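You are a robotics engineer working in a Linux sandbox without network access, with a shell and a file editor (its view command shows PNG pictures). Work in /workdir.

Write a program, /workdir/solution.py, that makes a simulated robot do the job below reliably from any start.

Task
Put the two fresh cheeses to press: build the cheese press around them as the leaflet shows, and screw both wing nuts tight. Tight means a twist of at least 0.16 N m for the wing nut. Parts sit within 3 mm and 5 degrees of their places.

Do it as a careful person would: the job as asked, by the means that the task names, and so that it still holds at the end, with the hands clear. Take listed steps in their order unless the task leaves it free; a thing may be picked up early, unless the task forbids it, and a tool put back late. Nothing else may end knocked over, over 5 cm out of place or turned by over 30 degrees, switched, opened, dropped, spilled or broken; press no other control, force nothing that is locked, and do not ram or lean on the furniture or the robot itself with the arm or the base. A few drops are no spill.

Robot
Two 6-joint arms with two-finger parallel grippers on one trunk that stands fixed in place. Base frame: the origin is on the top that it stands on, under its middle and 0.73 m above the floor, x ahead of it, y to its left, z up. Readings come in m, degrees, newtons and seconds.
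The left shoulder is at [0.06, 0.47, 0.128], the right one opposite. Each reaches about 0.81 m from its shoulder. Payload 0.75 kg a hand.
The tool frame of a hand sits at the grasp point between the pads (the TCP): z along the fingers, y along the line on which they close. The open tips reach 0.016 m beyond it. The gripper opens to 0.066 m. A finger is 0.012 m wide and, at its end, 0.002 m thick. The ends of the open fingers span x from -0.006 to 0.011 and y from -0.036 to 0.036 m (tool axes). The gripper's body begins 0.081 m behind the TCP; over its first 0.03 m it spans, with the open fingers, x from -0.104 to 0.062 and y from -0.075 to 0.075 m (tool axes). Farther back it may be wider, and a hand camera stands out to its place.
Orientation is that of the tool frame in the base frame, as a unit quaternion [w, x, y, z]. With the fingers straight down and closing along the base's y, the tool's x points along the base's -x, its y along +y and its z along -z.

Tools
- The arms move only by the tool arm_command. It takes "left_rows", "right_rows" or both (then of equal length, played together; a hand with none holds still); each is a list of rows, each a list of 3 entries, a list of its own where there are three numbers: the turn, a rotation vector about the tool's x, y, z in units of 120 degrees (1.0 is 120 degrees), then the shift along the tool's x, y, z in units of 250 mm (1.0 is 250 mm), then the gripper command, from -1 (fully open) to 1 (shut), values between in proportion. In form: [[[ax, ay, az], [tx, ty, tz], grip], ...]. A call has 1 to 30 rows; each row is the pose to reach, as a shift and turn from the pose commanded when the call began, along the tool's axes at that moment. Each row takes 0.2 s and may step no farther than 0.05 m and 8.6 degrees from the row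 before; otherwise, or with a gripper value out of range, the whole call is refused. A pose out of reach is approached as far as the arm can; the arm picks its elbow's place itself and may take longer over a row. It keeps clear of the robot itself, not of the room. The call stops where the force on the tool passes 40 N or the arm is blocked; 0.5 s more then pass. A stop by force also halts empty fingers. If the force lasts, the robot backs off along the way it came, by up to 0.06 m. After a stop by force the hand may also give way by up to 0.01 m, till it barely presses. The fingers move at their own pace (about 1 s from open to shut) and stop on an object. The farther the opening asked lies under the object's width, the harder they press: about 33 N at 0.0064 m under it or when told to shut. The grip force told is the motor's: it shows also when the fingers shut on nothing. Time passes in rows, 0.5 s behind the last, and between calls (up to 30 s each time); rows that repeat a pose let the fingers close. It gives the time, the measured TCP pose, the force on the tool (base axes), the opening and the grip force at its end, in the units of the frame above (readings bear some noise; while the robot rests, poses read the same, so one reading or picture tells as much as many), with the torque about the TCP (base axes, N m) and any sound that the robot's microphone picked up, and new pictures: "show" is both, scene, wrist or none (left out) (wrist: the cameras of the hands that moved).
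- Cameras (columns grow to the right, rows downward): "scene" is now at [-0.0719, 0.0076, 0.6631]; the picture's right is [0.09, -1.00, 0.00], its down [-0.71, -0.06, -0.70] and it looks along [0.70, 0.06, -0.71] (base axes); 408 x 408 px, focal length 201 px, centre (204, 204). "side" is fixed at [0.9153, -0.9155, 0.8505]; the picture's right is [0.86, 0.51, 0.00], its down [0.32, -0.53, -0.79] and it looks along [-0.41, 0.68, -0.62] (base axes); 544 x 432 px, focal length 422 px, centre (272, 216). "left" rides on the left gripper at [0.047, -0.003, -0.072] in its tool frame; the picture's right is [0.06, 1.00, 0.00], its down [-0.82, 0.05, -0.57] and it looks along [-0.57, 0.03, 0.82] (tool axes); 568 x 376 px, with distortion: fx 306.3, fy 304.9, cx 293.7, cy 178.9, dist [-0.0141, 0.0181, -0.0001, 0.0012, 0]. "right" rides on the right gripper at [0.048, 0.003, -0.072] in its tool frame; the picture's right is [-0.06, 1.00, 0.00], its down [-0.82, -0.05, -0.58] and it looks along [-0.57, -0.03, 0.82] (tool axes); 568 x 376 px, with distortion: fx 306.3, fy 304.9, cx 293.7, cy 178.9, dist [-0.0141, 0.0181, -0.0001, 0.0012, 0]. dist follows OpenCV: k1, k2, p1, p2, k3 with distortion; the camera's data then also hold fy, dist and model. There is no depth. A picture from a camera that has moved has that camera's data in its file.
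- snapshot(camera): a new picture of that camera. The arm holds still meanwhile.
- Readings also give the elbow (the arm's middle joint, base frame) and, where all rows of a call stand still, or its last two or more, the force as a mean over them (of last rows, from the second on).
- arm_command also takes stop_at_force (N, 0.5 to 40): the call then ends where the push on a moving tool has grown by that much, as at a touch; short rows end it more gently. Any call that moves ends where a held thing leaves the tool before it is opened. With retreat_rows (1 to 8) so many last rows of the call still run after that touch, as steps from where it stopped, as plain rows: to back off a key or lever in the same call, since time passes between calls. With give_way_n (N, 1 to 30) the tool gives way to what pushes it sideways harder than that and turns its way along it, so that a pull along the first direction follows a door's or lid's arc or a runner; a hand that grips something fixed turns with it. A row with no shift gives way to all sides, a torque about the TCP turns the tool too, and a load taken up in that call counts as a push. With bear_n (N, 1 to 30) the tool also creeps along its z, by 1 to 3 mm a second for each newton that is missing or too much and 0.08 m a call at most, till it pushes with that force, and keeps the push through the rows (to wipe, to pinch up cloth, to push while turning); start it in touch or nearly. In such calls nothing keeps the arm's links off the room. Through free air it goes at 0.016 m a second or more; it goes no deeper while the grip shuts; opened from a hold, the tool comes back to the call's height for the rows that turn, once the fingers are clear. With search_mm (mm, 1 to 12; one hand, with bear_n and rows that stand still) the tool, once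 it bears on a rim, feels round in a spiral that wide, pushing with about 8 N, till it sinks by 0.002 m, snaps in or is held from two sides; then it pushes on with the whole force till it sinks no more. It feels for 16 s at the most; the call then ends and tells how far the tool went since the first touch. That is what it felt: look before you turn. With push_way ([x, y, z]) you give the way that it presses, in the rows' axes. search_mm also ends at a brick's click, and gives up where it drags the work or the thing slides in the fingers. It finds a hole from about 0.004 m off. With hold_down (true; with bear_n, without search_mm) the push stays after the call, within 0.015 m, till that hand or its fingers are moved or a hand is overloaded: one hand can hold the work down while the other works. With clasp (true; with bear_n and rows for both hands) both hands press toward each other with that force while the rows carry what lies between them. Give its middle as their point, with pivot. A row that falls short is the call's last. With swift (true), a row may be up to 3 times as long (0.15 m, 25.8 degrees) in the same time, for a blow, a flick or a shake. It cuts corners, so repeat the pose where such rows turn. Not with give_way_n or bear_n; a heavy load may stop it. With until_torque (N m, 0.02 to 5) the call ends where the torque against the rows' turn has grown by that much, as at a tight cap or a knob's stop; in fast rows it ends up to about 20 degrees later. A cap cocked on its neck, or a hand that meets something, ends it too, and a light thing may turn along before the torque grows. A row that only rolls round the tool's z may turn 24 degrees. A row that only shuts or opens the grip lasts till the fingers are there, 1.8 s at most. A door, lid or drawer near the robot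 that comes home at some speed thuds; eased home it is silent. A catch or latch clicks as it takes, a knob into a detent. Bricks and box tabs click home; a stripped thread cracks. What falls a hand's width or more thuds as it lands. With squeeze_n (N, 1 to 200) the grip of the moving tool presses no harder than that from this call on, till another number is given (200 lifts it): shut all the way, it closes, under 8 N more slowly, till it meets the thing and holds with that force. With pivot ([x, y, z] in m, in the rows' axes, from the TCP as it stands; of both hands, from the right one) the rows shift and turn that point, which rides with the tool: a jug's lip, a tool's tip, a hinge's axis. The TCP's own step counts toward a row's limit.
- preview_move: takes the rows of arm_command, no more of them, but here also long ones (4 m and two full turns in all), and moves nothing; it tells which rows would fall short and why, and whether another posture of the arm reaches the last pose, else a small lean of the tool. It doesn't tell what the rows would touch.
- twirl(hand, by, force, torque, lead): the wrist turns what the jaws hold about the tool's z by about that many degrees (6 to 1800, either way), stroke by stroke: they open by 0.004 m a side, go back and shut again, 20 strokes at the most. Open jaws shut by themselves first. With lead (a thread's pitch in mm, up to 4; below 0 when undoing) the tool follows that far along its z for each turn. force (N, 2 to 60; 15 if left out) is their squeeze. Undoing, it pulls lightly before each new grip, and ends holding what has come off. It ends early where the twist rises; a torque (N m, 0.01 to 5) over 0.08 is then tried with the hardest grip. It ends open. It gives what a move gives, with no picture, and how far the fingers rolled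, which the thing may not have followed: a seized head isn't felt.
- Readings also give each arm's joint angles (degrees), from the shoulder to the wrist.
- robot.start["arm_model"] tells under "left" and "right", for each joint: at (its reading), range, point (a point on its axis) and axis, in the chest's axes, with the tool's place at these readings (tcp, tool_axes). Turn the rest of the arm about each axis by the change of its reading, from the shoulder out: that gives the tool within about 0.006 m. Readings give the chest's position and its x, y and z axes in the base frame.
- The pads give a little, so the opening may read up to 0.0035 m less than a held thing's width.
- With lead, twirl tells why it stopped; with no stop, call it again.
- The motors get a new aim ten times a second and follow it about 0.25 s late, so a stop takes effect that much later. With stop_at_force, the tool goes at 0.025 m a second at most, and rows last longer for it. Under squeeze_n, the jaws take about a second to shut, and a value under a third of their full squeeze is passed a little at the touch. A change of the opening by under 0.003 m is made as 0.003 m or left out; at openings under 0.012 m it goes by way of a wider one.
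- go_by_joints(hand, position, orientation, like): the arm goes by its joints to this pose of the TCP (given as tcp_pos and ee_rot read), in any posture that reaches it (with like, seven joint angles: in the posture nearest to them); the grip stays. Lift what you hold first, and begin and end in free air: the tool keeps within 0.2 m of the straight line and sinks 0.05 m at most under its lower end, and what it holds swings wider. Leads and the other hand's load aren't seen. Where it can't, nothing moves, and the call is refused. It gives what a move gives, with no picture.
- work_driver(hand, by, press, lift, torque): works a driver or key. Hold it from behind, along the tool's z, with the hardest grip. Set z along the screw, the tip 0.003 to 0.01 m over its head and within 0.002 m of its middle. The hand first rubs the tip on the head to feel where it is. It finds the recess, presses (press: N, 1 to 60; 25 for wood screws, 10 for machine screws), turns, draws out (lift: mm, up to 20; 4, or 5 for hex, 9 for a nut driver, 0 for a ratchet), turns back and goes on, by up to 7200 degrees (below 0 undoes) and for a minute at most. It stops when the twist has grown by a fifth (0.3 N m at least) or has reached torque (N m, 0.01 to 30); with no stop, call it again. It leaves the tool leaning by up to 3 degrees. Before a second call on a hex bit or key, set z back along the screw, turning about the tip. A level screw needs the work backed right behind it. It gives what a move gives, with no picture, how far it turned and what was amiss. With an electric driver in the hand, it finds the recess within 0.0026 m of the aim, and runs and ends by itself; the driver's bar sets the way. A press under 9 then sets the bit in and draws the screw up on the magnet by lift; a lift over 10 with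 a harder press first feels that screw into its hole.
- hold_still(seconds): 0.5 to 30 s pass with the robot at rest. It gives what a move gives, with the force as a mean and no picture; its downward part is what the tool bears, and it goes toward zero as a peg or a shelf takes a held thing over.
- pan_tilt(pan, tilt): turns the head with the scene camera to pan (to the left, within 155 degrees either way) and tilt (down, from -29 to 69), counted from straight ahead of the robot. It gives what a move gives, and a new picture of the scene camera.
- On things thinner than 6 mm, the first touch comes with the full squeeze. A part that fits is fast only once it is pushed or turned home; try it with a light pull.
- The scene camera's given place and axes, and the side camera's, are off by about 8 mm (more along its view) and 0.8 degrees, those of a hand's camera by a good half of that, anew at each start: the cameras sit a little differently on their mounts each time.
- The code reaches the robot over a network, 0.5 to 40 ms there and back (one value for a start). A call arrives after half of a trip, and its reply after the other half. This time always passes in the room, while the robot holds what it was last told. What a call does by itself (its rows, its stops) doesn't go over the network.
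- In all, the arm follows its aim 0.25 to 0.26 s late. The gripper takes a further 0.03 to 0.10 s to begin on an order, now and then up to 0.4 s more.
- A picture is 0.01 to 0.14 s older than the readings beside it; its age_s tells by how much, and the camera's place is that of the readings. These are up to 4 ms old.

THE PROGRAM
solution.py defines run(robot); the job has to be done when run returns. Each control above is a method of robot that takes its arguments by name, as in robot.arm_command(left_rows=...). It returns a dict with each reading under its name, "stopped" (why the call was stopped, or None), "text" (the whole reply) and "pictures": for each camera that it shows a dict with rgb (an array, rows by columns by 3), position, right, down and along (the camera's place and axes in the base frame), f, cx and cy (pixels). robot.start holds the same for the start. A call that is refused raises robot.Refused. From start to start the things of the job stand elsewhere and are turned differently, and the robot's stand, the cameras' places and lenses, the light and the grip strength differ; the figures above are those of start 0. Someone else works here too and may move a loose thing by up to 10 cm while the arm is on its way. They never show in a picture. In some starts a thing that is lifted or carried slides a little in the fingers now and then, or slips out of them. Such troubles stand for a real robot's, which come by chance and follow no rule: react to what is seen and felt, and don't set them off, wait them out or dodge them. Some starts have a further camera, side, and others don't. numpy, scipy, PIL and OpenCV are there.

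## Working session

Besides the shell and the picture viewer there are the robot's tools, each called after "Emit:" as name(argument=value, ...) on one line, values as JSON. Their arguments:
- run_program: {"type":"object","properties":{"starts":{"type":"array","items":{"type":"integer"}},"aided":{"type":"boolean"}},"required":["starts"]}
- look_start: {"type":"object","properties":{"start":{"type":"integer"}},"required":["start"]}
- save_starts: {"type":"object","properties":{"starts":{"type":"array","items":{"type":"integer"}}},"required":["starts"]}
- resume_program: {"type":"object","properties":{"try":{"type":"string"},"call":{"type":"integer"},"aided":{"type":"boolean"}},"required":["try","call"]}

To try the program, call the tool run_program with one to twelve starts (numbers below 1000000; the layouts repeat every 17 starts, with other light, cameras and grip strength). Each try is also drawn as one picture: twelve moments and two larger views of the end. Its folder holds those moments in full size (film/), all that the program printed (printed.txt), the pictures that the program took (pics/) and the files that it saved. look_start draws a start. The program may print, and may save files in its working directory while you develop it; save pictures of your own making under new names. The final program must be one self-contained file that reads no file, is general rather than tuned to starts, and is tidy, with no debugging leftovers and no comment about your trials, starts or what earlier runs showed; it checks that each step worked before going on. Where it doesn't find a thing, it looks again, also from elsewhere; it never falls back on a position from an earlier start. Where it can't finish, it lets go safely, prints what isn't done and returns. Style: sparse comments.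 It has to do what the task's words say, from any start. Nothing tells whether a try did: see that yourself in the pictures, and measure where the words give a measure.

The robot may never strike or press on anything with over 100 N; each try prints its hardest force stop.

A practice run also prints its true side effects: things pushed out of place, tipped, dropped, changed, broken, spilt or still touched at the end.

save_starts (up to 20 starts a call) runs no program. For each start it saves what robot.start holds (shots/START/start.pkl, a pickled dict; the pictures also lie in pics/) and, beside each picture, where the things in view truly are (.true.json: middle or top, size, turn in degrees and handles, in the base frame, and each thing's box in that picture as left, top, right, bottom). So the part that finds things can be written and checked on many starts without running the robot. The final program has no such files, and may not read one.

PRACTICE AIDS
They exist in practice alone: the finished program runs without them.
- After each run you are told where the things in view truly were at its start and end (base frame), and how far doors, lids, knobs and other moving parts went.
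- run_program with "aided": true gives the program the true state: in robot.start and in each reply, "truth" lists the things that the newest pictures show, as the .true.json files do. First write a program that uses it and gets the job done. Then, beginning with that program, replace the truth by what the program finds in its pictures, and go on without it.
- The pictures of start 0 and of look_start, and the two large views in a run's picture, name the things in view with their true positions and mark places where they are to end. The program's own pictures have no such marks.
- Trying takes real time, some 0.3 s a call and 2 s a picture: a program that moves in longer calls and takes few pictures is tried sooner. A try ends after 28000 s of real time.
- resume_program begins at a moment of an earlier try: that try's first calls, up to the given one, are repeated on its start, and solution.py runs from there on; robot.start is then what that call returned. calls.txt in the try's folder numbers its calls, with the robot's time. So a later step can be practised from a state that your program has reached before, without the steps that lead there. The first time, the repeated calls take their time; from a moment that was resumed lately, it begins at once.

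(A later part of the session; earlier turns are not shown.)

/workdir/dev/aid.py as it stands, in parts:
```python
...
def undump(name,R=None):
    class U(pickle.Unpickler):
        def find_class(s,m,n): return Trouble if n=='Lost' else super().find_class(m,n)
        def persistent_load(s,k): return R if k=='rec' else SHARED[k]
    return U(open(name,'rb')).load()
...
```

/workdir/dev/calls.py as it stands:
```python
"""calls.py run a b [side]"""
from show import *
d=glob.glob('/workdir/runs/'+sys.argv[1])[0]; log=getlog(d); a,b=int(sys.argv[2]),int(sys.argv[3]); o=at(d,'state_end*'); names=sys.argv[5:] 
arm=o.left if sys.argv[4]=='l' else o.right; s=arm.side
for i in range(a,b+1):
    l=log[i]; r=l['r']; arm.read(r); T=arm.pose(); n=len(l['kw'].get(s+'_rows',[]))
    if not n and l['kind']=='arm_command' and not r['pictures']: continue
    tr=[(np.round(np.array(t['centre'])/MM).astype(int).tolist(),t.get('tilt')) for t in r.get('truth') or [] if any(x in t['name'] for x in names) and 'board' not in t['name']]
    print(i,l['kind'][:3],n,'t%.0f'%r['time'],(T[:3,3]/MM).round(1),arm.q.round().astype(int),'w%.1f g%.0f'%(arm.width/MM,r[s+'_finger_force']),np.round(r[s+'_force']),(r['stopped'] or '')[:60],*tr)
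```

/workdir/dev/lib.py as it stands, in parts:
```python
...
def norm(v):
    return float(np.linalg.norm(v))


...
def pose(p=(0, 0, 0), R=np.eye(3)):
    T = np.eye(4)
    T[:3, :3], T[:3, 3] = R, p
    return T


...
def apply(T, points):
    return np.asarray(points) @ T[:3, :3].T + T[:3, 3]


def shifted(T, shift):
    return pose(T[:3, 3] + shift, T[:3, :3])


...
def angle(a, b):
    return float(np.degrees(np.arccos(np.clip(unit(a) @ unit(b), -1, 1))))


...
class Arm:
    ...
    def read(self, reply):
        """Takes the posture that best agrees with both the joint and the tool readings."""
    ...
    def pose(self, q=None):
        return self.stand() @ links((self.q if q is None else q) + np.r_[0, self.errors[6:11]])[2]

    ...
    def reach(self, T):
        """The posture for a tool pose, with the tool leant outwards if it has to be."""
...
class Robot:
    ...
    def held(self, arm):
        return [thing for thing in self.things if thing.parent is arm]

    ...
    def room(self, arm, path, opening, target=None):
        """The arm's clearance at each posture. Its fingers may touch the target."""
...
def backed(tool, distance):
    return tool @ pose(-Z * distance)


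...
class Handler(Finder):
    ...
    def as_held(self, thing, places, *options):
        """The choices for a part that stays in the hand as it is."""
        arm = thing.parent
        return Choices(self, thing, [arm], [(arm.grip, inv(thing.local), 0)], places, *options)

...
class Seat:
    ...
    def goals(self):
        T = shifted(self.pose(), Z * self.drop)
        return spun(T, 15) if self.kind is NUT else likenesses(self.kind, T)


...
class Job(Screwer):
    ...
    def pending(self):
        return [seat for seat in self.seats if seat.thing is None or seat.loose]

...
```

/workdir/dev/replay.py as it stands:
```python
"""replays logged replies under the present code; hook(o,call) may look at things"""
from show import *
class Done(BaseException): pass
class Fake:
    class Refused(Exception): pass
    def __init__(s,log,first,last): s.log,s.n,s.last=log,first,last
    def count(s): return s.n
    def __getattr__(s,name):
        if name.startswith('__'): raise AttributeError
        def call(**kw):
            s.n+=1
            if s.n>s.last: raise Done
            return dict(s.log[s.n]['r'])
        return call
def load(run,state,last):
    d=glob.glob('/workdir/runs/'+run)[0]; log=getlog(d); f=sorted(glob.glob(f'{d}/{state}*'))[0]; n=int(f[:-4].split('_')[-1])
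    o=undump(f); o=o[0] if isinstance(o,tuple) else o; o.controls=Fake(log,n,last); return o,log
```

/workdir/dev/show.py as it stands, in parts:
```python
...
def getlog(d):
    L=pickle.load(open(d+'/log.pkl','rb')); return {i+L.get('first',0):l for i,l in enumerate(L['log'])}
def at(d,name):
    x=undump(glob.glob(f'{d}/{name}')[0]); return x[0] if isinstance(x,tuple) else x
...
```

```bash
cd /workdir/dev; export OMP_NUM_THREADS=1 OPENBLAS_NUM_THREADS=1; grep -h "down  " /workdir/runs/040*/printed.txt | awk '{print}' | tr -d '[]' | awk '$4>2.5 || $4<-2.5' | head; awk '/^== 8 /{p=1} /^== 9 /{p=0} p' /workdir/runs/040_start135/printed.txt | grep -E "==|hover|probe|aside|down|confirm|!" | cut -c1-120 | head -70
```

```text
   down  -0.2  0.8 30.6  0.1 -0.2  0.2
   down  -0.2 -0.1 28.3 -0.   0.   0.2
   down   0.9  3.7 24.7  2.3 -1.2  0. 
   down   1.3  0.4 32.3 -0.1 -0.3 -0.3
   down  -0.1 -0.5 30.9 -0.1 -0.2 -0.3
   down  -0.3 -0.2 30.6 -0.1  0.  -0.1
   down  -0.5 -0.1 30.1 -0.1 -0.1 -0.1
   down   0.  -0.2 30.9 -0.2  0.1 -0.1
   down  -0.1  1.8 31.1  2.5 -0.7  0.2
   down   1.6 -1.3 32.3 -0.5 -0.3  0.1
== 8 bar call 252
   hover [-0.  -0.6  3.4 -0.2 -0.  -0. ] [ 50.  32.  56.  15.  65. 148.]
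   probe 0.0 [-0.  -0.4 -1.8  0.3  0.1 -0.1]
   aside 0.6 above 1.8
   hover [ 0.3  0.4  3.4 -0.1 -0.  -0. ] [ 50.  32.  56.  16.  65. 148.]
   probe 0.0 [-0.9 -0.2 -3.1 -0.   0.1  0.1]
   aside 1.1 above 1.6
   hover [-0.2 -0.5  4.  -0.1  0.2  0. ] [ 50.  33.  55.  16.  66. 148.]
   probe 0.0 [-0.2  0.2 -1.2  0.6 -0.3 -0. ]
   aside 0.6 above 2.5
   hover [ 0.1  0.1  1.8 -0.1 -0.  -0.2] [ 50.  32.  57.  16.  64. 148.]
   probe 0.0 [ 0.2 -0.1 -1.5  0.5 -0.4 -0. ]
   aside 0.3 above 1.9
   hover [-0.2  0.2  3.8  0.   0.   0.1] [ 50.  32.  58.  17.  63. 147.]
   probe 0.0 [ 0.   0.3 -1.1  0.4 -0.1 -0. ]
   aside 0.1 above 2.1
   hover [-0.2 -0.3  2.  -0.2  0.1  0.1] [ 50.  31.  59.  17.  62. 147.]
   probe 0.0 [ 1.8  1.2 -1.4  1.  -0.5 -0.1]
   aside 1.9 above 2.2
   hover [-0.3  0.   3.3  0.  -0.1  0.1] [ 50.  30.  61.  18.  60. 146.]
   probe 0.0 [ 0.8  2.1 -1.1  0.8 -0.3  0.2]
   aside 2.9 above 2.4
   hover [ 0.2  0.2  2.9  0.   0.  -0. ] [ 50.  30.  62.  20.  58. 145.]
   probe 0.0 [ 0.2  0.1 -1.4  0.6 -0.3  0. ]
   aside 0.5 above 2.0
   hover [-0.3 -0.1  3.7 -0.1  0.   0. ] [ 49.  29.  63.  20.  58. 144.]
   probe 0.0 [ -0.7  -0.6 -10.2  -0.3   0.3   0.1]
   aside 1.4 above -6.5
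   down  [ 1.   2.7 30.2  2.4 -0.8  0.1]
   ! 344 None ["right hand out of reach, approached as far as the arm can: row 1 (row 1: the arm can't take that pose fr
   confirm 0.27 0.75 aside 1.6 height 33.7 [-1.7 -0.3  0.  -0.  -0.   0.2] [-0.2  1.4 33.4  0.2  0.8  0.1]
lib.py", line 1638, in confirm call 347
== 8 bar call 352
   hover [ 0.2  0.2  3.2  0.  -0.   0.1] [ -42.   30.   60.  -24.   78. -122.]
   probe 0.0 [ 0.7 -0.5 -0.9 -0.6 -0.4  0.1]
   aside 0.7 above 2.4
   hover [-0.1  0.2  2.8  0.2 -0.  -0. ] [ -42.   30.   60.  -24.   78. -122.]
   probe 0 [-0.1 -0.1 -3.7  0.  -0.2 -0.1]
   aside 0.8 above -0.5
   down  [ 0.7 -0.7 30.3 -2.6 -0.7  0.5]
   confirm 0.30 0.76 aside 0.8 height 32.6 [-2.6  0.6  0.   0.  -0.   0.1] [ 0.6  0.2 32.1 -0.3 -0.3 -0.1]
lib.py", line 1638, in confirm call 387
== 8 bar call 392
   hover [ 0.2 -0.2  3.5  0.1 -0.   0. ] [ -42.   31.   59.  -24.   79. -122.]
   probe 0.0 [ 0.1  0.2 -2.  -0.3 -0.1 -0. ]
   aside 0.6 above 2.1
   hover [ 0.3 -0.1  4.  -0.1 -0.1  0. ] [ -42.   30.   60.  -24.   78. -122.]
   probe 0 [ 0.3 -0.4 -4.4 -0.2 -0.2 -0. ]
   aside 0.3 above -1.0
   down  [ 0.7 -0.9 31.3 -2.4 -0.5  0.1]
   confirm 0.17 0.84 aside 0.8 height 33.1 [-2.3  0.5  0.  -0.  -0.  -0.1] [ 0.8  0.1 32.5 -0.3  0.2  0. ]
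lib.py", line 1638, in confirm call 428
== 8 bar call 433
   hover [-0.5 -0.   3.2  0.1 -0.  -0.1] [ -42.   31.   60.  -25.   78. -121.]
   probe 0.0 [ 1.  -1.1 -0.9 -0.8 -0.3  0.2]
   aside 2.2 above 2.9
   hover [-0.  -0.1  3.9 -0.2 -0.2 -0.1] [ -42.   30.   61.  -26.   77. -121.]
   probe 0.0 [ 0.8  0.5 -6.4 -0.2 -0.3  0.1]
   aside 0.8 above -2.9
   down  [ 0.1 -2.2 29.9 -2.6 -0.6  0.2]
   confirm 0.28 0.76 aside 0.7 height 33.0 [-2.4  0.6  0.   0.  -0.  -0. ] [ 0.6  0.  32.2 -0.5 -0.6 -0.1]
lib.py", line 1638, in confirm call 464
== 8 bar call 469
   hover [-0.1 -0.4  3.9 -0.  -0.2  0.1] [ -42.   31.   58.  -25.   80. -123.]
   probe 0.0 [ 0.9 -1.6 -0.6 -0.8 -0.3  0. ]
   aside 2.1 above 2.7
   hover [ 0.3 -0.   3.9  0.  -0.1 -0. ] [ -42.   30.   60.  -25.   78. -122.]
   probe 0.0 [ 1.4 -2.2 -0.7 -0.8 -0.4  0.1]
   aside 3.0 above 2.9
   hover [ 0.1  0.3  3.5  0.1 -0.   0. ] [ -41.   30.   60.  -26.   78. -121.]
```

```bash
cd /workdir/dev; export OMP_NUM_THREADS=1 OPENBLAS_NUM_THREADS=1; python t71.py "press bar" 8 "040*" b
```

```text
040_start124 8 -0.5 -0.9 -1.0  0.8 m0.87 | -0.6 -1.1 -1.4  0.7 m0.88
040_start126 8 -0.4 -1.5 -1.0 -0.1 m0.76 | -0.1 -2.4 -1.0  0.6 m0.80 | -0.4 -1.1 -1.0  0.3 m0.79 | -0.1 -0.7 -1.6 -0.7 m0.78
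040_start135 8 -0.7 -1.9 -1.2  0.2 m0.76 | -0.1 -1.6 -1.0  0.3 m0.79 | -0.7 -1.5 -0.7 -0.0 m0.81 | -0.4 -0.7 -1.5  0.2 m0.81
10 rms [0.47 1.44 1.19 0.48 0.81]
```

View /workdir/dev/m.png

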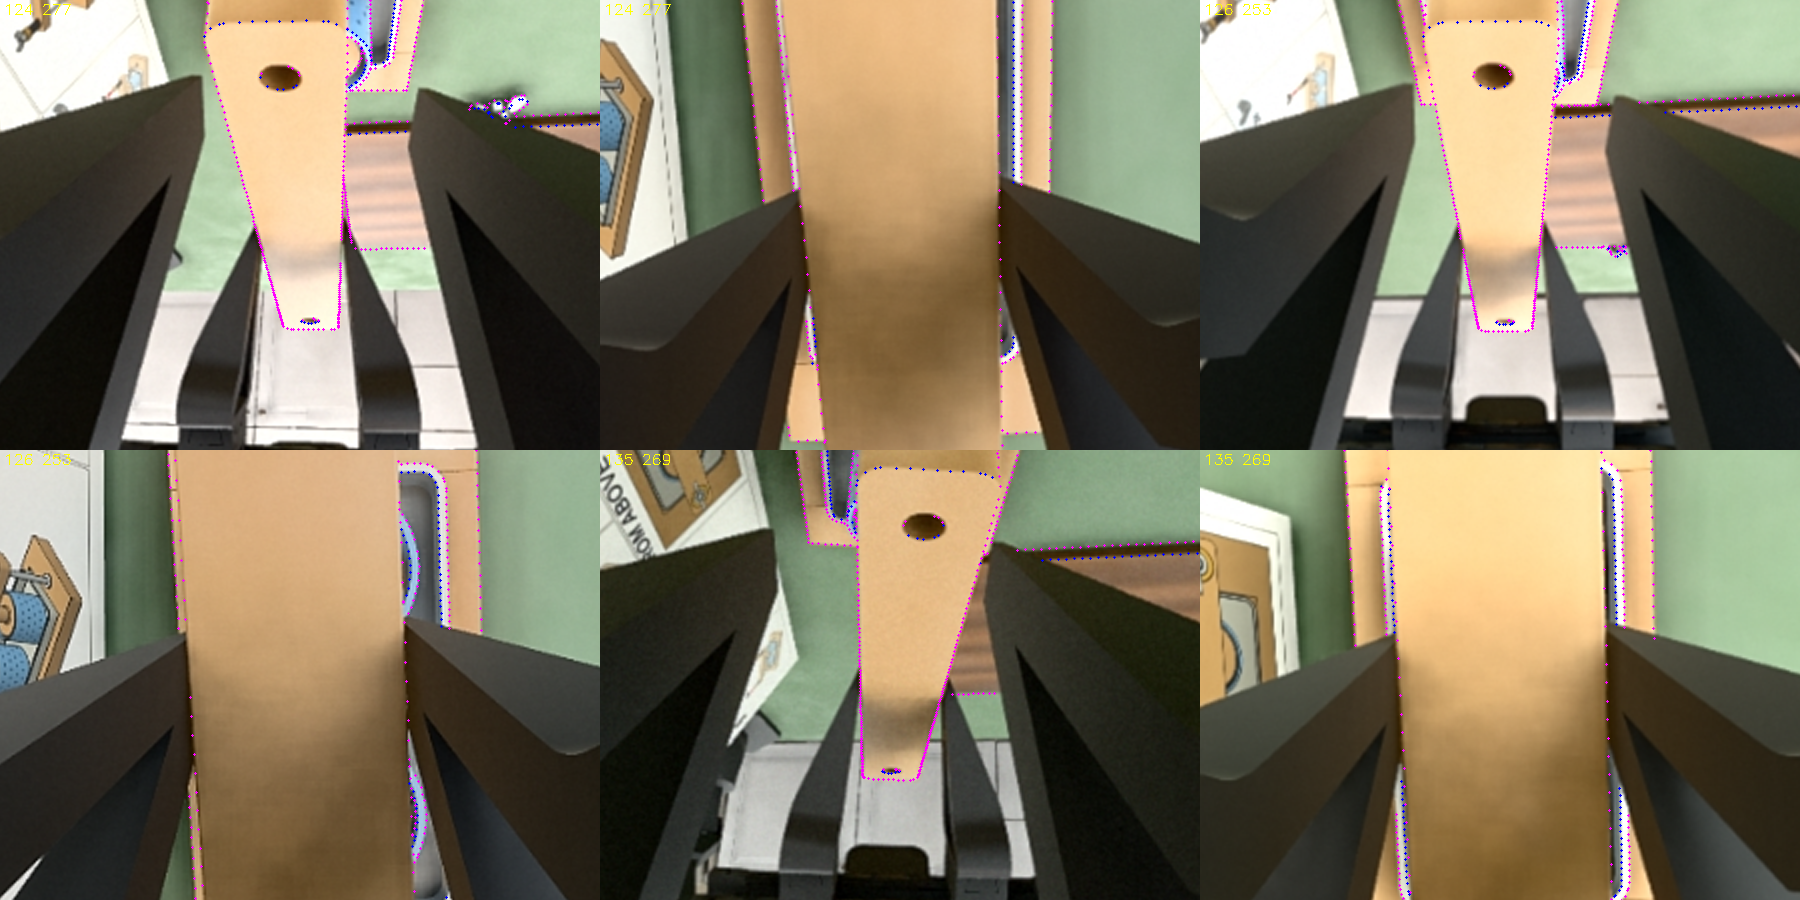

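```bash
cd /workdir/dev; export OMP_NUM_THREADS=1 OPENBLAS_NUM_THREADS=1; python lg.py 040*129 | cut -c1-1500; awk '/^== [345] /{p=1} p' /workdir/runs/040_start129/printed.txt | grep -vE "base \[|approach|took|lib.py" | cut -c1-120 | sed -n 1,48p
```

```text
040_start129 0base@2 302s; 0base@20 base [-5.2 -2.1  0.2 -0.1 -0.  -0.7] 115s; 1pan@38 d5.0r . c67/73,1.2,-1.8 87s; 2hoop@62 d3.51l . c75/75,0.9,0.4 81s; 3hoop@87 d1.23l . c77/77,0.9,0.6 82s; 4chee@112 d2.07l ~chee . c53/64,3.1,2.8 97s; 5chee@135 d1.34l [RECOVER the cheese cannot be put in as it is held] sd90; 5chee@157 ~chee d1.74l [RECOVER the cheese cannot be put in as it is held] sd99; 5chee@177 d1.47l [RECOVER the cheese cannot be put in as it is held] sd99; 5chee@196 d1.47l [RECOVER the cheese cannot be put in as it is held] sd99; 5chee@216 d1.91l ~chee [RECOVER the cheese cannot be put in as it is held] sd98; 5chee@235 d1.48l [RECOVER the cheese cannot be put in as it is held] sd99; 5chee@256 d1.49l ~chee [RECOVER the cheese cannot be put in as it is held] sd98; 5chee@275 d1.47l [RECOVER the cheese cannot be put in as it is held] sd98; 5chee@294 d1.48l ~chee [Stopped: dev limit: the cheese cannot be put in as it is held. Not done: place a cheese, p] sd98 

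== 3 hoop call 87
   inspect 0.94 1 [-0.1 -0.   0.2  0.1 -0.1  0. ]
   direct 1.23 left
   width 59.8
   hold 0.79
   picked [ 0.4  0.1  0.  -0.1  0.1  0. ]
   hold 0.75
      look 0.77 2 [-0.2 -2.1 10.2 -0.2 -0.1 -0.2]
   hover [-0.6  0.2  3.3  0.   0.1 -0.1] [-59.  41.  57.  -1.  73.  -2.]
   probe 0.0 [ 0.2 -0.7 -3.2 -0.4 -0.1 -0.1]
      look 0.76 2 [ 0.3 -0.7 -3.3  0.2  0.1 -0.1]
   aside 0.7 above -0.8
   confirm 0.77 0.77 aside 0.9 height 0.6 [ 0.5 -0.7  0.4 -0.2 -0.2  0. ] [ 0.4 -0.7  0.6 -0.2 -0.2 -0. ]
== 4 cheese call 112
   inspect 0.79 1 [ 0.  -0.1 -0.   0.3  0.2  0.1]
   direct 2.07 left
   width 48.6
      shifted cheese [ 91.1  91.1 118.9] [ 0.8 -0.4 -0.8 -6.6 -7.2 -3.5]
   hold 0.95
   picked [ 0.2 -0.8  0.9  5.7  6.9  6.2]
   hold 0.84
      look 0.85 2 [-0.2  0.5  4.4  0.2  0.  -0.1]
   hover [-0.2  0.5  4.4  0.2  0.  -0.1] [-63.  38.  63.   4.  46. 156.]
   probe 0 [-0.   0.6 -5.4  0.1  0.   0. ]
      look 0.86 2 [-0.4  0.4 -5.9 -0.   0.1 -0. ]
   aside 0.6 above -2.9
   down  [-0.3 -0.2 30.6 -0.1  0.  -0.1]
   confirm 0.53 0.64 aside 3.1 height 2.8 [ 1.   3.9 -0.1 -0.  -0.  -0. ] [ 3.1  0.2  0.4 -3.3  4.3  0. ]
== 5 cheese call 135
   inspect 0.72 1 [-0.  -0.1 -0.   0.  -0.3  0.1]
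   direct 1.34 left
   width 48.6
   hold 0.89
   picked [-1.3 -0.4  1.6  4.9 -4.1  1.8]
   RECOVER the cheese cannot be put in as it is held
   hold 0.93
   set down 0.90 [240.  144.   21.6] [-1.   0.4 -2.9  0.7 -0.6 -0.2]
== 5 cheese call 157
      shifted cheese [53.6 61.9 99. ] [  3.3   1.9  -1.8  -1.4 -10.9  12.3]
   inspect 0.79 1 [  3.    1.7  -2.2  -0.9 -12.8  12.3]
   direct 1.74 left
   width 49.3
   hold 0.91
   picked [-1.  -0.5  1.3  5.7 -3.9  2.1]
   RECOVER the cheese cannot be put in as it is held
   hold 0.92
   set down 0.99 [240. 144.  15.] [ 1.3 -1.3  0.4  0.   0.1  0. ]
== 5 cheese call 177
```

```bash
cd /workdir/dev; export OMP_NUM_THREADS=1 OPENBLAS_NUM_THREADS=1; cat > t73.py <<'E'
from replay import *
for f in sorted(glob.glob('/workdir/runs/040*/trouble_*')):
    o,t=undump(f)
    if 'as it is held' not in str(t): continue
    arm=[a for a in o.arms if o.held(a)][0]; th=o.held(arm)[0]; seat=o.pending()[0]
    c=o.as_held(th,[seat.goals()],seat.rise,True); cs=c.costs[0,0].copy(); G=inv(th.local); out=[]
    for j in np.argsort(cs)[:3]:
        tool=seat.goals()[j]@G
        try:
            way=[arm.reach(T) for T in (tool, shifted(tool, Z * c.rise), backed(tool, 0.02),backed(tool, 0.045), backed(tool, 0.07))]
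            out.append((round(float(cs[j]),1),(o.room(arm,way,arm.grip.opening,th)/MM).round(1).tolist(),round(angle(tool[:3,2],-Z))))
        except Trouble: pass
    print(f[-24:],th.kind.name,arm.side,GRIPS[th.kind].index(arm.grip),np.isfinite(cs).sum(),out)
E
python t73.py
```

```text
Traceback (most recent call last):
  File "/workdir/dev/t73.py", line 13, in <module>
    print(f[-24:],th.kind.name,arm.side,GRIPS[th.kind].index(arm.grip),np.isfinite(cs).sum(),out)
                                        ~~~~~~~~~~~~~~~~~~~~^^^^^^^^^^
ValueError: <lib.Grip object at 0x7fe2fa1527d0> is not in list
```

```bash
cd /workdir/dev; export OMP_NUM_THREADS=1 OPENBLAS_NUM_THREADS=1; sed -i 's/GRIPS\[th.kind\].index(arm.grip)/(arm.grip.point*1000).round(),round(arm.grip.opening*1000)/' t73.py; python t73.py | awk 'NR<=7 || NR>11'
```

```text
start123/trouble_166.pkl whey pan right [  0. -44.   3.] 21 1 [(1.0, [0.2, 7.8, 7.9, -4.3, -7.1], 31), (inf, [-10.1, -10.0, -12.4, -10.1, -8.1], 31)]
start123/trouble_183.pkl whey pan right [  0. -44.   3.] 21 1 [(0.7, [-1.0, 8.0, 16.8, 17.9, 19.7], 14), (inf, [0.1, 1.5, 5.4, 4.3, 7.0], 14)]
start123/trouble_202.pkl whey pan right [  0. -44.   3.] 21 1 [(0.7, [-1.0, 8.0, 16.4, 17.4, 20.8], 13), (inf, [0.2, 1.6, 5.1, 4.6, 7.4], 13)]
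start123/trouble_336.pkl whey pan right [  0. -44.   3.] 21 1 [(0.7, [-2.2, 6.8, 11.4, 11.6, 17.8], 12), (inf, [-1.6, 0.8, 0.7, 2.3, 5.5], 12)]
start123/trouble_353.pkl whey pan right [  0. -44.   3.] 21 1 [(0.7, [-3.6, 5.4, 11.1, 11.3, 16.0], 12), (inf, [-3.0, 0.7, 0.6, 1.9, 5.3], 12)]
start123/trouble_357.pkl whey pan right [  0. -44.   3.] 21 1 [(0.7, [-3.6, 5.4, 11.1, 11.3, 16.0], 12), (inf, [-3.0, 0.7, 0.6, 1.9, 5.3], 12)]
start129/trouble_147.pkl cheese left [0. 0. 6.] 66 10 [(0.9, [-11.8, -9.1, -10.8, -9.1, -4.4], 25), (0.9, [-4.4, 2.9, 1.1, 21.4, 27.0], 25), (0.9, [-9.1, -9.1, -11.0, -3.6, 2.8], 25)]
start129/trouble_245.pkl cheese left [0. 0. 6.] 66 11 [(0.9, [-9.9, -9.8, -12.8, -7.9, -1.6], 25), (0.9, [-6.6, 1.0, 0.8, 21.6, 27.0], 25), (0.9, [-10.8, -6.3, -9.3, -5.0, -1.8], 25)]
start129/trouble_265.pkl cheese left [0. 0. 6.] 66 11 [(0.9, [-11.3, -11.3, -9.5, -8.1, -4.1], 27), (0.9, [-9.1, -1.1, -0.1, 19.5, 27.0], 27), (0.9, [-13.5, -9.8, -11.7, -8.6, -5.9], 27)]
start129/trouble_284.pkl cheese left [0. 0. 6.] 66 11 [(0.9, [-11.2, -9.9, -10.8, -7.6, -3.4], 26), (0.9, [-7.2, 0.6, -0.1, 19.7, 27.0], 26), (0.9, [-11.2, -7.4, -11.2, -5.7, -2.6], 26)]
start133/trouble_460.pkl wing nut right [13.  0.  2.] 22 0 []
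```

```bash
cd /workdir/dev; export OMP_NUM_THREADS=1 OPENBLAS_NUM_THREADS=1; awk '/^== 1 whey pan call 156/{p=1} p' /workdir/runs/040_start123/printed.txt | grep -vE "base \[|took|lib.py" | cut -c1-120 | sed -n 1,36p; python calls.py 040*123 160 166 r "whey pan" | cut -c1-150;  python show.py 040*123:trouble_166:160-166
```

```text
== 1 whey pan call 156
   inspect 0.66 1 [ 0.1  0.   0.3 -0.   0.2 -0. ]
   direct 0.8 right
   approach 0.78 [-0.   0.1  0.1 -0.1  0.   0. ]
   approach 0.81 [-0.   0.1  0.1 -0.1  0.1  0. ]
   width 2.2
      shifted whey pan [64.8 68.3 90.5] [ -0.   -0.2  -0.2  -2.2 -20.    0.6]
   hold 0.72
   picked [  0.1  -0.2   0.1   2.2 -20.1  -0.2]
   RECOVER the whey pan cannot be put in as it is held
      shifted whey pan [70.3 77.7 92.3] [-3.1 -0.   0.1  0.2  9.6 -1.1]
   hold 0.76
      shifted whey pan [83.9 95.4 95. ] [ 4.   0.5 -0.4 -0.1 -0.6  0.5]
   set down 0.88 [ 240. -432.    9.] [ 6.2  0.  -0.4 -0.2 -0.6  0.5]
== 1 whey pan call 175
   inspect 0.65 1 [ 0.2 -0.1  0.3  0.   0.2  0. ]
   direct 0.78 right
   approach 0.78 [-0.1  0.  -0.  -0.1  0.   0. ]
   approach 0.83 [-0.1  0.   0.  -0.1  0.   0. ]
   width 2.2
      shifted whey pan [59.3 69.4 73.2] [-2.1  0.2  0.5 -0.9 -0.9  0.4]
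   hold 0.57
   picked [ 2.6  0.  -1.1  2.5 -3.6  0.1]
   RECOVER the whey pan cannot be put in as it is held
   hold 0.63
      shifted whey pan [87.6 94.8 94.9] [ 3.5  0.3 -0.3  0.2 -0.7 -0.2]
   set down 0.86 [ 240. -432.    9.] [ 6.   0.7 -0.3  0.3 -0.8 -0.2]
== 1 whey pan call 193
   inspect 0.66 1 [ 0.1 -0.1  0.4 -0.1  0.3  0. ]
   direct 0.78 right
   approach 0.77 [-0.   0.   0.  -0.1  0.   0. ]
   approach 0.84 [ 0.  -0.   0.  -0.1  0.   0. ]
   width 2.2
   hold 0.62
   picked [ 2.8  0.  -1.4  2.3 -3.4  0.2]
   RECOVER the whey pan cannot be put in as it is held
160 arm 8 t366 [ 255.  -473.4   52.5] [  0 -13 141  -1  61   1] w21.1 g0 [ 0.  0. -1.]  ([247, -431, 9], 0)
161 arm 7 t368 [ 249.4 -473.9   23.1] [ -1  -9 144  -1  54   1] w21.1 g0 [-0. -1. -1.]  ([247, -431, 9], 0)
162 arm 5 t369 [ 252.6 -473.6   25.7] [  0  -9 144  -1  54   1] w21.1 g0 [1. 1. 0.]  ([247, -431, 9], 0)
163 arm 5 t371 [ 249.4 -474.2   23.3] [ -1  -9 144  -1  54   1] w21.1 g0 [-0. -1. -1.]  ([247, -431, 9], 0)
164 arm 3 t372 [ 249.1 -474.2   23.4] [ -1  -9 144  -1  54   1] w2.2 g33 [ 0. -1.  0.]  ([247, -431, 9], 0)
165 arm 7 t374 [ 250.  -474.3   38.9] [ -1 -12 143  -1  58   1] w2.2 g33 [ 0.  0. -2.]  ([248, -431, 24], 1)
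166 arm 7 t376 [ 249.4 -474.2   68.7] [ -1 -16 140  -1  65   1] w2.2 g33 [-1. -1. -4.]  ([248, -431, 53], 18)
```

View /workdir/dev/m.png

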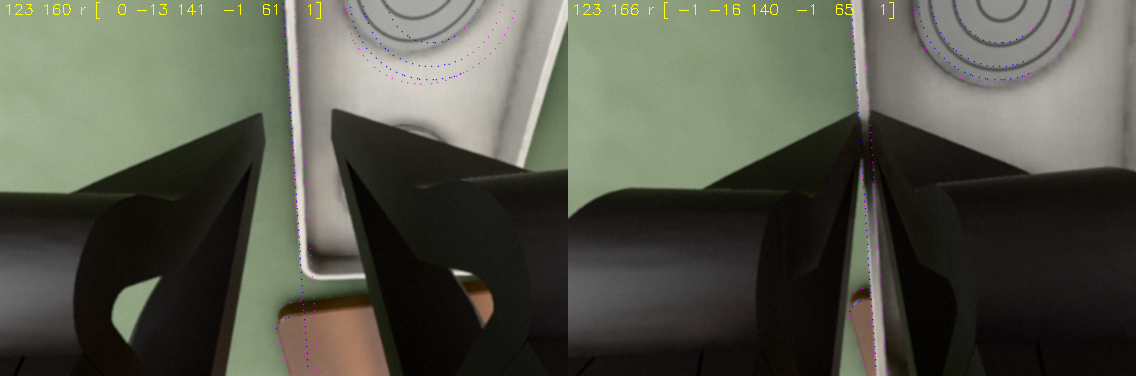

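```bash
cd /workdir/dev; python - <<'E'
import glob,re,numpy as np,collections
np.set_printoptions(suppress=True,linewidth=200,precision=1)
D=collections.defaultdict(list)
for f in sorted(glob.glob('/workdir/runs/0[34]*/printed.txt')):
    if int(f.split('/')[-2][:3])<35: continue
    k=None
    for l in open(f):
        if l.startswith('=='): k=l.split(' call')[0].split(None,2)[2]
        elif l.strip().startswith('picked'):
            v=np.array([float(x) for x in re.findall(r'-?\d+\.?\d*',l)]); D[k].append(v)
for k,v in D.items():
    v=np.array(v); print(k,len(v),'med|.|',np.median(np.abs(v),0),'p90',np.percentile(np.abs(v),90,axis=0),'max',np.abs(v).max(0))
print(np.array(D['cheese'])[:,3:5].round().astype(int).tolist())
E
```

```text
whey pan 27 med|.| [1.5 0.2 0.8 0.8 1.1 0.2] p90 [3.5 0.4 2.1 2.2 4.3 0.6] max [ 4.5  0.8  5.6  2.6 20.1  1.2]
hoop 18 med|.| [0.7 0.1 0.2 0.1 0.2 0. ] p90 [1.7 0.2 0.6 0.2 0.5 0.1] max [3.5 0.3 0.8 0.3 0.8 0.1]
cheese 23 med|.| [0.7 0.4 1.1 4.4 4.9 1.7] p90 [1.5 0.8 1.9 5.7 6.4 4.1] max [2.4 0.9 4.3 6.8 8.4 6.2]
follower 12 med|.| [0.7 0.2 0.6 1.  0.8 0.1] p90 [1.2 0.4 0.9 1.5 2.8 0.7] max [1.3 0.5 1.4 2.5 4.8 0.9]
bar 12 med|.| [0.2 0.1 0.3 0.2 0.3 0.2] p90 [0.6 0.3 1.3 0.5 0.9 0.5] max [0.8 0.4 1.4 0.5 1.  0.5]
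spring 11 med|.| [0.3 0.1 0.7 0.2 1.4 0.1] p90 [1.4 0.4 1.9 1.  4.3 0.4] max [2.  0.4 2.2 1.2 4.7 0.9]
collar 13 med|.| [0.6 0.1 0.3 0.6 0.9 0.2] p90 [0.9 0.3 1.2 3.  3.1 1.3] max [0.9 0.3 1.9 3.6 5.  1.7]
wing nut 14 med|.| [0.6 0.4 0.8 1.5 1.4 1.6] p90 [1.3 1.3 1.5 3.7 4.9 6. ] max [ 2.   1.7  2.7  3.9 10.7  7.2]
[[0, 1], [0, 1], [1, -6], [-1, -8], [0, 1], [-1, -3], [6, -4], [6, 4], [3, -1], [6, 7], [5, -4], [6, -4], [4, -6], [5, -6], [4, -6], [4, -5], [5, -6], [5, -6], [6, -6], [7, 1], [0, 5], [-6, -6], [0, 2]]
```

```bash
cd /workdir/dev; export OMP_NUM_THREADS=1 OPENBLAS_NUM_THREADS=1; cat > moved.py <<'E'
"""moved.py run: things (not in the hand) whose true place changed between calls"""
from show import *
for d in sorted(glob.glob('/workdir/runs/'+sys.argv[1])):
    if not os.path.exists(d+'/log.pkl'): continue
    log=getlog(d); known={}; out=[]
    for i,l in log.items():
        r=l['r']; tr=r.get('truth') or []
        held=[np.array(r[s+'_tcp_pos']) for s in('left','right') if r[s+'_finger_force']>2.5]
        for name in {t['name'] for t in tr}:
            ts=[t for t in tr if t['name']==name]; K=known.setdefault(name,[])
            for t in sorted(ts,key=lambda t:min([norm(np.array(t['centre'])-k[0]) for k in K],default=9)):
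                c=np.array(t['centre']); free=[k for k in K if k[2]!=i]
                k=min(free,key=lambda k:norm(c-k[0]),default=None); two=name not in('cheese press base','whey pan','press bar','leaflet') and 'board' not in name
                if k is None or (two and len(K)<2 and norm(c-k[0])>.03): K.append([c,t['tilt'],i,False]); continue
                h=any(norm(c-p)<(.13 if 'base' in name else .075 if name in('whey pan','press bar') else .042) for p in held)
                dd=norm(c-k[0])/MM; dt=abs(t['tilt']-k[1])
                if (dd>float(sys.argv[2]) or dt>6) and not h and not k[3]: out.append(f"{i}:{name.split()[-1]} {(k[0]/MM).round().astype(int).tolist()}>{((c-k[0])/MM).round().astype(int).tolist()} t{k[1]}>{t['tilt']}")
                k[:]=[c,t['tilt'],i,h]
    print(d[-12:],'; '.join(out))
E
python moved.py "040*" 3.5 | cut -c1-1200
```

```text
040_start123 
040_start124 156:hoop [375, -70, 46]>[4, 3, 5] t0>9; 182:hoop [383, 9, 46]>[-1, 5, 2] t0>4; 205:cheese [378, -67, 41]>[-2, -3, 0] t0>0; 205:hoop [379, -68, 49]>[-4, -3, -3] t2>0; 253:cheese [382, 14, 41]>[1, -4, 0] t0>0; 253:hoop [382, 13, 50]>[0, -4, -4] t1>0
040_start126 154:hoop [392, -11, 46]>[1, 3, 4] t0>8; 155:hoop [393, -8, 50]>[-2, -2, -4] t8>0
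040_start128 
040_start129 
040_start130 193:cheese [399, 350, 25]>[127, 90, 0] t0>0; 193:cheese [516, 207, 25]>[-131, 351, 0] t0>0; 193:follower [355, 273, 24]>[-1, 8, -6] t17>0; 193:follower [440, 153, 28]>[21, 219, 0] t0>0; 193:hoop [626, 350, 34]>[-19, 251, 0] t0>0; 195:hoop [549, 3, 24]>[-7, -5, 0] t180>180; 198:hoop [542, -2, 24]>[7, 3, 0] t180>180; 201:hoop [549, 1, 24]>[-4, -3, 0] t180>180; 225:board [523, 252, 5]>[2, 233, 0] t0>0
040_start133 99:leaflet [192, 106, 133]>[-6, -18, 0] t0>0; 100:leaflet [186, 88, 133]>[-2, -20, 0] t0>0; 106:leaflet [184, 68, 133]>[-12, -14, 0] t0>0; 107:leaflet [172, 54, 133]>[-32, -27, 0] t0>0; 108:leaflet [140, 27, 133]>[-46, -5, 23] t0>18; 110:leaflet [94, 22, 156]>[45, 8, -23] t18>0; 225:hoop [381, 18, 46]>[5, 1, 4] t0>9; 274:hoop [386, 18, 48]>[-5, 1, -1] t3>1
040_start135 172:cheese [502, 444, 25]>[-13, -53, 0] t0>0
```

```bash
cd /workdir/dev; export OMP_NUM_THREADS=1 OPENBLAS_NUM_THREADS=1; cat > t74.py <<'E'
from show import *
d=glob.glob('/workdir/runs/'+sys.argv[1])[0]; log=getlog(d); o=at(d,'state_end*'); arm=o.left if sys.argv[4]=='l' else o.right; s=arm.side
for i in range(int(sys.argv[2]),int(sys.argv[3])+1):
    l=log[i]; r=l['r']; arm.read(r); T=arm.pose(); tip=apply(T,PAD); n=len(l['kw'].get(s+'_rows',[]))
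    if n<2: continue
    tr=[(t['name'].split()[-1][:4],np.round(np.array(t['centre'])/MM).astype(int).tolist(),t.get('tilt')) for t in r.get('truth') or [] if any(x in t['name'] for x in sys.argv[5:]) and 'board' not in t['name'] and norm(np.array(t['centre'])-tip)<.062]
    print(i,n,(tip/MM).round(1),'z',T[:3,2].round(2),'w%.1f'%(arm.width/MM),np.round(r[s+'_force']),*tr)
E
python t74.py 040*124 146 160 l hoop "fresh"; python t74.py 040*124 174 185 l hoop "fresh"; python t74.py 040*126 147 158 l hoop fresh; python t74.py 040*133 216 229 l hoop fresh
```

```text
146 8 [374.5 -67.6  87.9] z [ 0.4  -0.38 -0.83] w48.8 [-0. -2.  2.] ('hoop', [375, -70, 46], 0) ('chee', [374, -69, 84], 5)
149 10 [376.  -67.4  92.7] z [ 0.23 -0.42 -0.88] w48.8 [-1.  2. -1.] ('hoop', [375, -70, 46], 0) ('chee', [374, -69, 89], 10)
150 5 [376.5 -67.2  91.4] z [ 0.24 -0.42 -0.88] w48.8 [-1.  2. -2.] ('hoop', [375, -70, 46], 0) ('chee', [375, -69, 87], 9)
151 5 [376.9 -68.9  93.7] z [ 0.24 -0.43 -0.87] w48.8 [ 0. -1. -1.] ('hoop', [375, -70, 46], 0) ('chee', [376, -71, 90], 9)
152 8 [375.9 -67.7  82.1] z [ 0.23 -0.42 -0.88] w48.8 [-1.  1.  1.] ('hoop', [375, -70, 46], 0) ('chee', [375, -69, 78], 9)
155 5 [375.9 -67.6  75.5] z [ 0.22 -0.43 -0.88] w48.8 [-1.  0. -0.] ('hoop', [375, -70, 46], 0) ('chee', [374, -69, 72], 10)
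156 3 [376.  -67.9  76.1] z [ 0.22 -0.43 -0.88] w65.5 [-1.  1.  3.] ('hoop', [379, -67, 51], 9) ('chee', [378, -68, 41], 0)
157 7 [369.8 -55.3 103.5] z [ 0.22 -0.43 -0.87] w65.7 [-1.  0. -1.] ('hoop', [378, -66, 48], 4)
158 8 [361.2 -39.3 138.1] z [ 0.23 -0.44 -0.87] w65.7 [ 1. -3.  0.]
176 5 [384.1  11.2  94.7] z [ 0.43  0.01 -0.9 ] w49.0 [ 1. -1. -1.] ('hoop', [383, 9, 46], 0) ('chee', [384, 8, 90], 9)
177 5 [383.   11.5  93.4] z [ 0.43  0.01 -0.9 ] w49.0 [ 1. -1. -0.] ('hoop', [383, 9, 46], 0) ('chee', [383, 8, 89], 8)
178 7 [383.8  13.   83.8] z [ 0.43  0.02 -0.9 ] w49.0 [-0.  2.  0.] ('hoop', [383, 9, 46], 0) ('chee', [384, 10, 80], 8)
181 5 [383.3  12.3  74.9] z [ 0.43  0.02 -0.9 ] w49.0 [-0.  1. -0.] ('hoop', [383, 9, 46], 0) ('chee', [383, 9, 71], 9)
182 3 [384.   11.2  75.2] z [ 0.44  0.02 -0.9 ] w66.1 [ 0. -0.  1.] ('hoop', [382, 14, 48], 4) ('chee', [382, 13, 41], 0)
183 7 [369.7  11.5 100.7] z [ 0.43  0.02 -0.9 ] w66.1 [-0. -0.  0.] ('hoop', [381, 16, 48], 4) ('chee', [382, 14, 41], 0)
184 8 [352.2  10.  136.2] z [ 0.43  0.02 -0.9 ] w66.1 [-1.  1. -1.]
149 5 [396.6 -12.7  92. ] z [ 0.33 -0.31 -0.89] w49.2 [ 1. -1. -1.] ('hoop', [392, -11, 46], 0) ('chee', [391, -11, 90], 8)
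150 8 [397.5 -12.6  82.9] z [ 0.33 -0.3  -0.89] w49.2 [ 1. -1.  0.] ('hoop', [392, -11, 46], 0) ('chee', [392, -11, 81], 7)
153 6 [398.3 -11.9  75.5] z [ 0.34 -0.31 -0.89] w49.2 [-0. -0.  1.] ('hoop', [392, -11, 46], 0) ('chee', [393, -11, 74], 7)
154 3 [397.8 -13.   76. ] z [ 0.35 -0.31 -0.89] w66.0 [-0.  0.  5.] ('hoop', [393, -8, 50], 8) ('chee', [392, -9, 41], 0)
155 7 [388.1  -2.4 103.3] z [ 0.35 -0.3  -0.89] w66.0 [ 0. -1.  1.] ('hoop', [391, -10, 46], 0)
156 8 [373.6  11.2 139.3] z [ 0.35 -0.3  -0.89] w66.0 [ 0. -0. -1.]
217 5 [380.9  20.8  88.7] z [ 0.01 -0.49 -0.87] w48.8 [ 0.  0. -1.] ('hoop', [382, 18, 46], 0) ('chee', [380, 19, 86], 10)
218 5 [379.9  19.2  91. ] z [ 0.01 -0.5  -0.87] w48.8 [ 0.  0. -1.] ('hoop', [382, 18, 46], 0) ('chee', [379, 18, 88], 9)
219 5 [383.2  20.5  91.5] z [ 0.02 -0.5  -0.87] w48.8 [ 2. -0. -0.] ('hoop', [382, 18, 46], 0) ('chee', [383, 19, 89], 9)
220 5 [381.2  19.6  91.6] z [ 0.01 -0.5  -0.87] w48.8 [ 0. -0. -1.] ('hoop', [382, 18, 46], 0) ('chee', [381, 18, 89], 9)
221 8 [381.4  18.9  83. ] z [ 0.02 -0.5  -0.86] w48.8 [-1. -0.  1.] ('hoop', [382, 18, 46], 0) ('chee', [381, 18, 80], 9)
224 5 [380.6  19.2  73.7] z [ 0.01 -0.5  -0.87] w48.8 [1. 1. 2.] ('hoop', [381, 18, 46], 0) ('chee', [380, 18, 71], 10)
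225 3 [381.2  18.2  74.2] z [ 0.01 -0.5  -0.86] w65.6 [-0.  0.  2.] ('hoop', [386, 19, 50], 9) ('chee', [385, 18, 41], 0)
226 7 [383.   33.2 101.3] z [ 0.02 -0.5  -0.86] w65.6 [ 2. -2.  0.] ('hoop', [386, 19, 48], 4)
227 8 [382.5  54.7 135.5] z [ 0.02 -0.5  -0.86] w65.6 [ 0. -0.  0.]
```

```bash
cd /workdir/dev; export OMP_NUM_THREADS=1 OPENBLAS_NUM_THREADS=1; python t71.py "fresh cheese" 4,5 "040*" b
```

```text
040_start124 4  0.5  0.3 -0.7  7.4 m0.80 |  0.7  0.4  0.2  8.0 m0.83 |  1.4  0.2 -0.4 -8.1 m0.88
040_start124 5 -0.6  0.1 -1.3 -6.4 m0.83 | -0.3 -0.4 -1.3 -7.6 m0.85
040_start126 4  0.9 -0.4 -0.9 -6.5 m0.86 |  0.2 -0.6 -1.0 -6.6 m0.83
040_start126 5 -0.3 -0.8 -2.1 -5.6 m0.88 | -0.6 -0.4 -1.1 -6.7 m0.85
040_start129 4  0.7  0.5 -1.0 -8.3 m0.86 |  0.7  0.4 -1.3 -8.8 m0.84
040_start133 4  0.7  1.2 -0.8 -8.5 m0.85 |  1.1  0.4 -0.6 -8.2 m0.86
040_start133 5  0.0  1.2 -1.5  0.3 m0.84 | -0.9 -0.5  0.1 -0.9 m0.84
040_start135 4 -0.7  0.3 -1.7 -9.5 m0.93 | -0.8 -0.2 -1.1 -9.5 m0.92
040_start135 5 38.1 37.3  0.6  0.6 m0.39 | 38.7 37.8  1.4  0.0 m0.38
19 rms [12.48 12.19  1.12  6.94  0.82]
```

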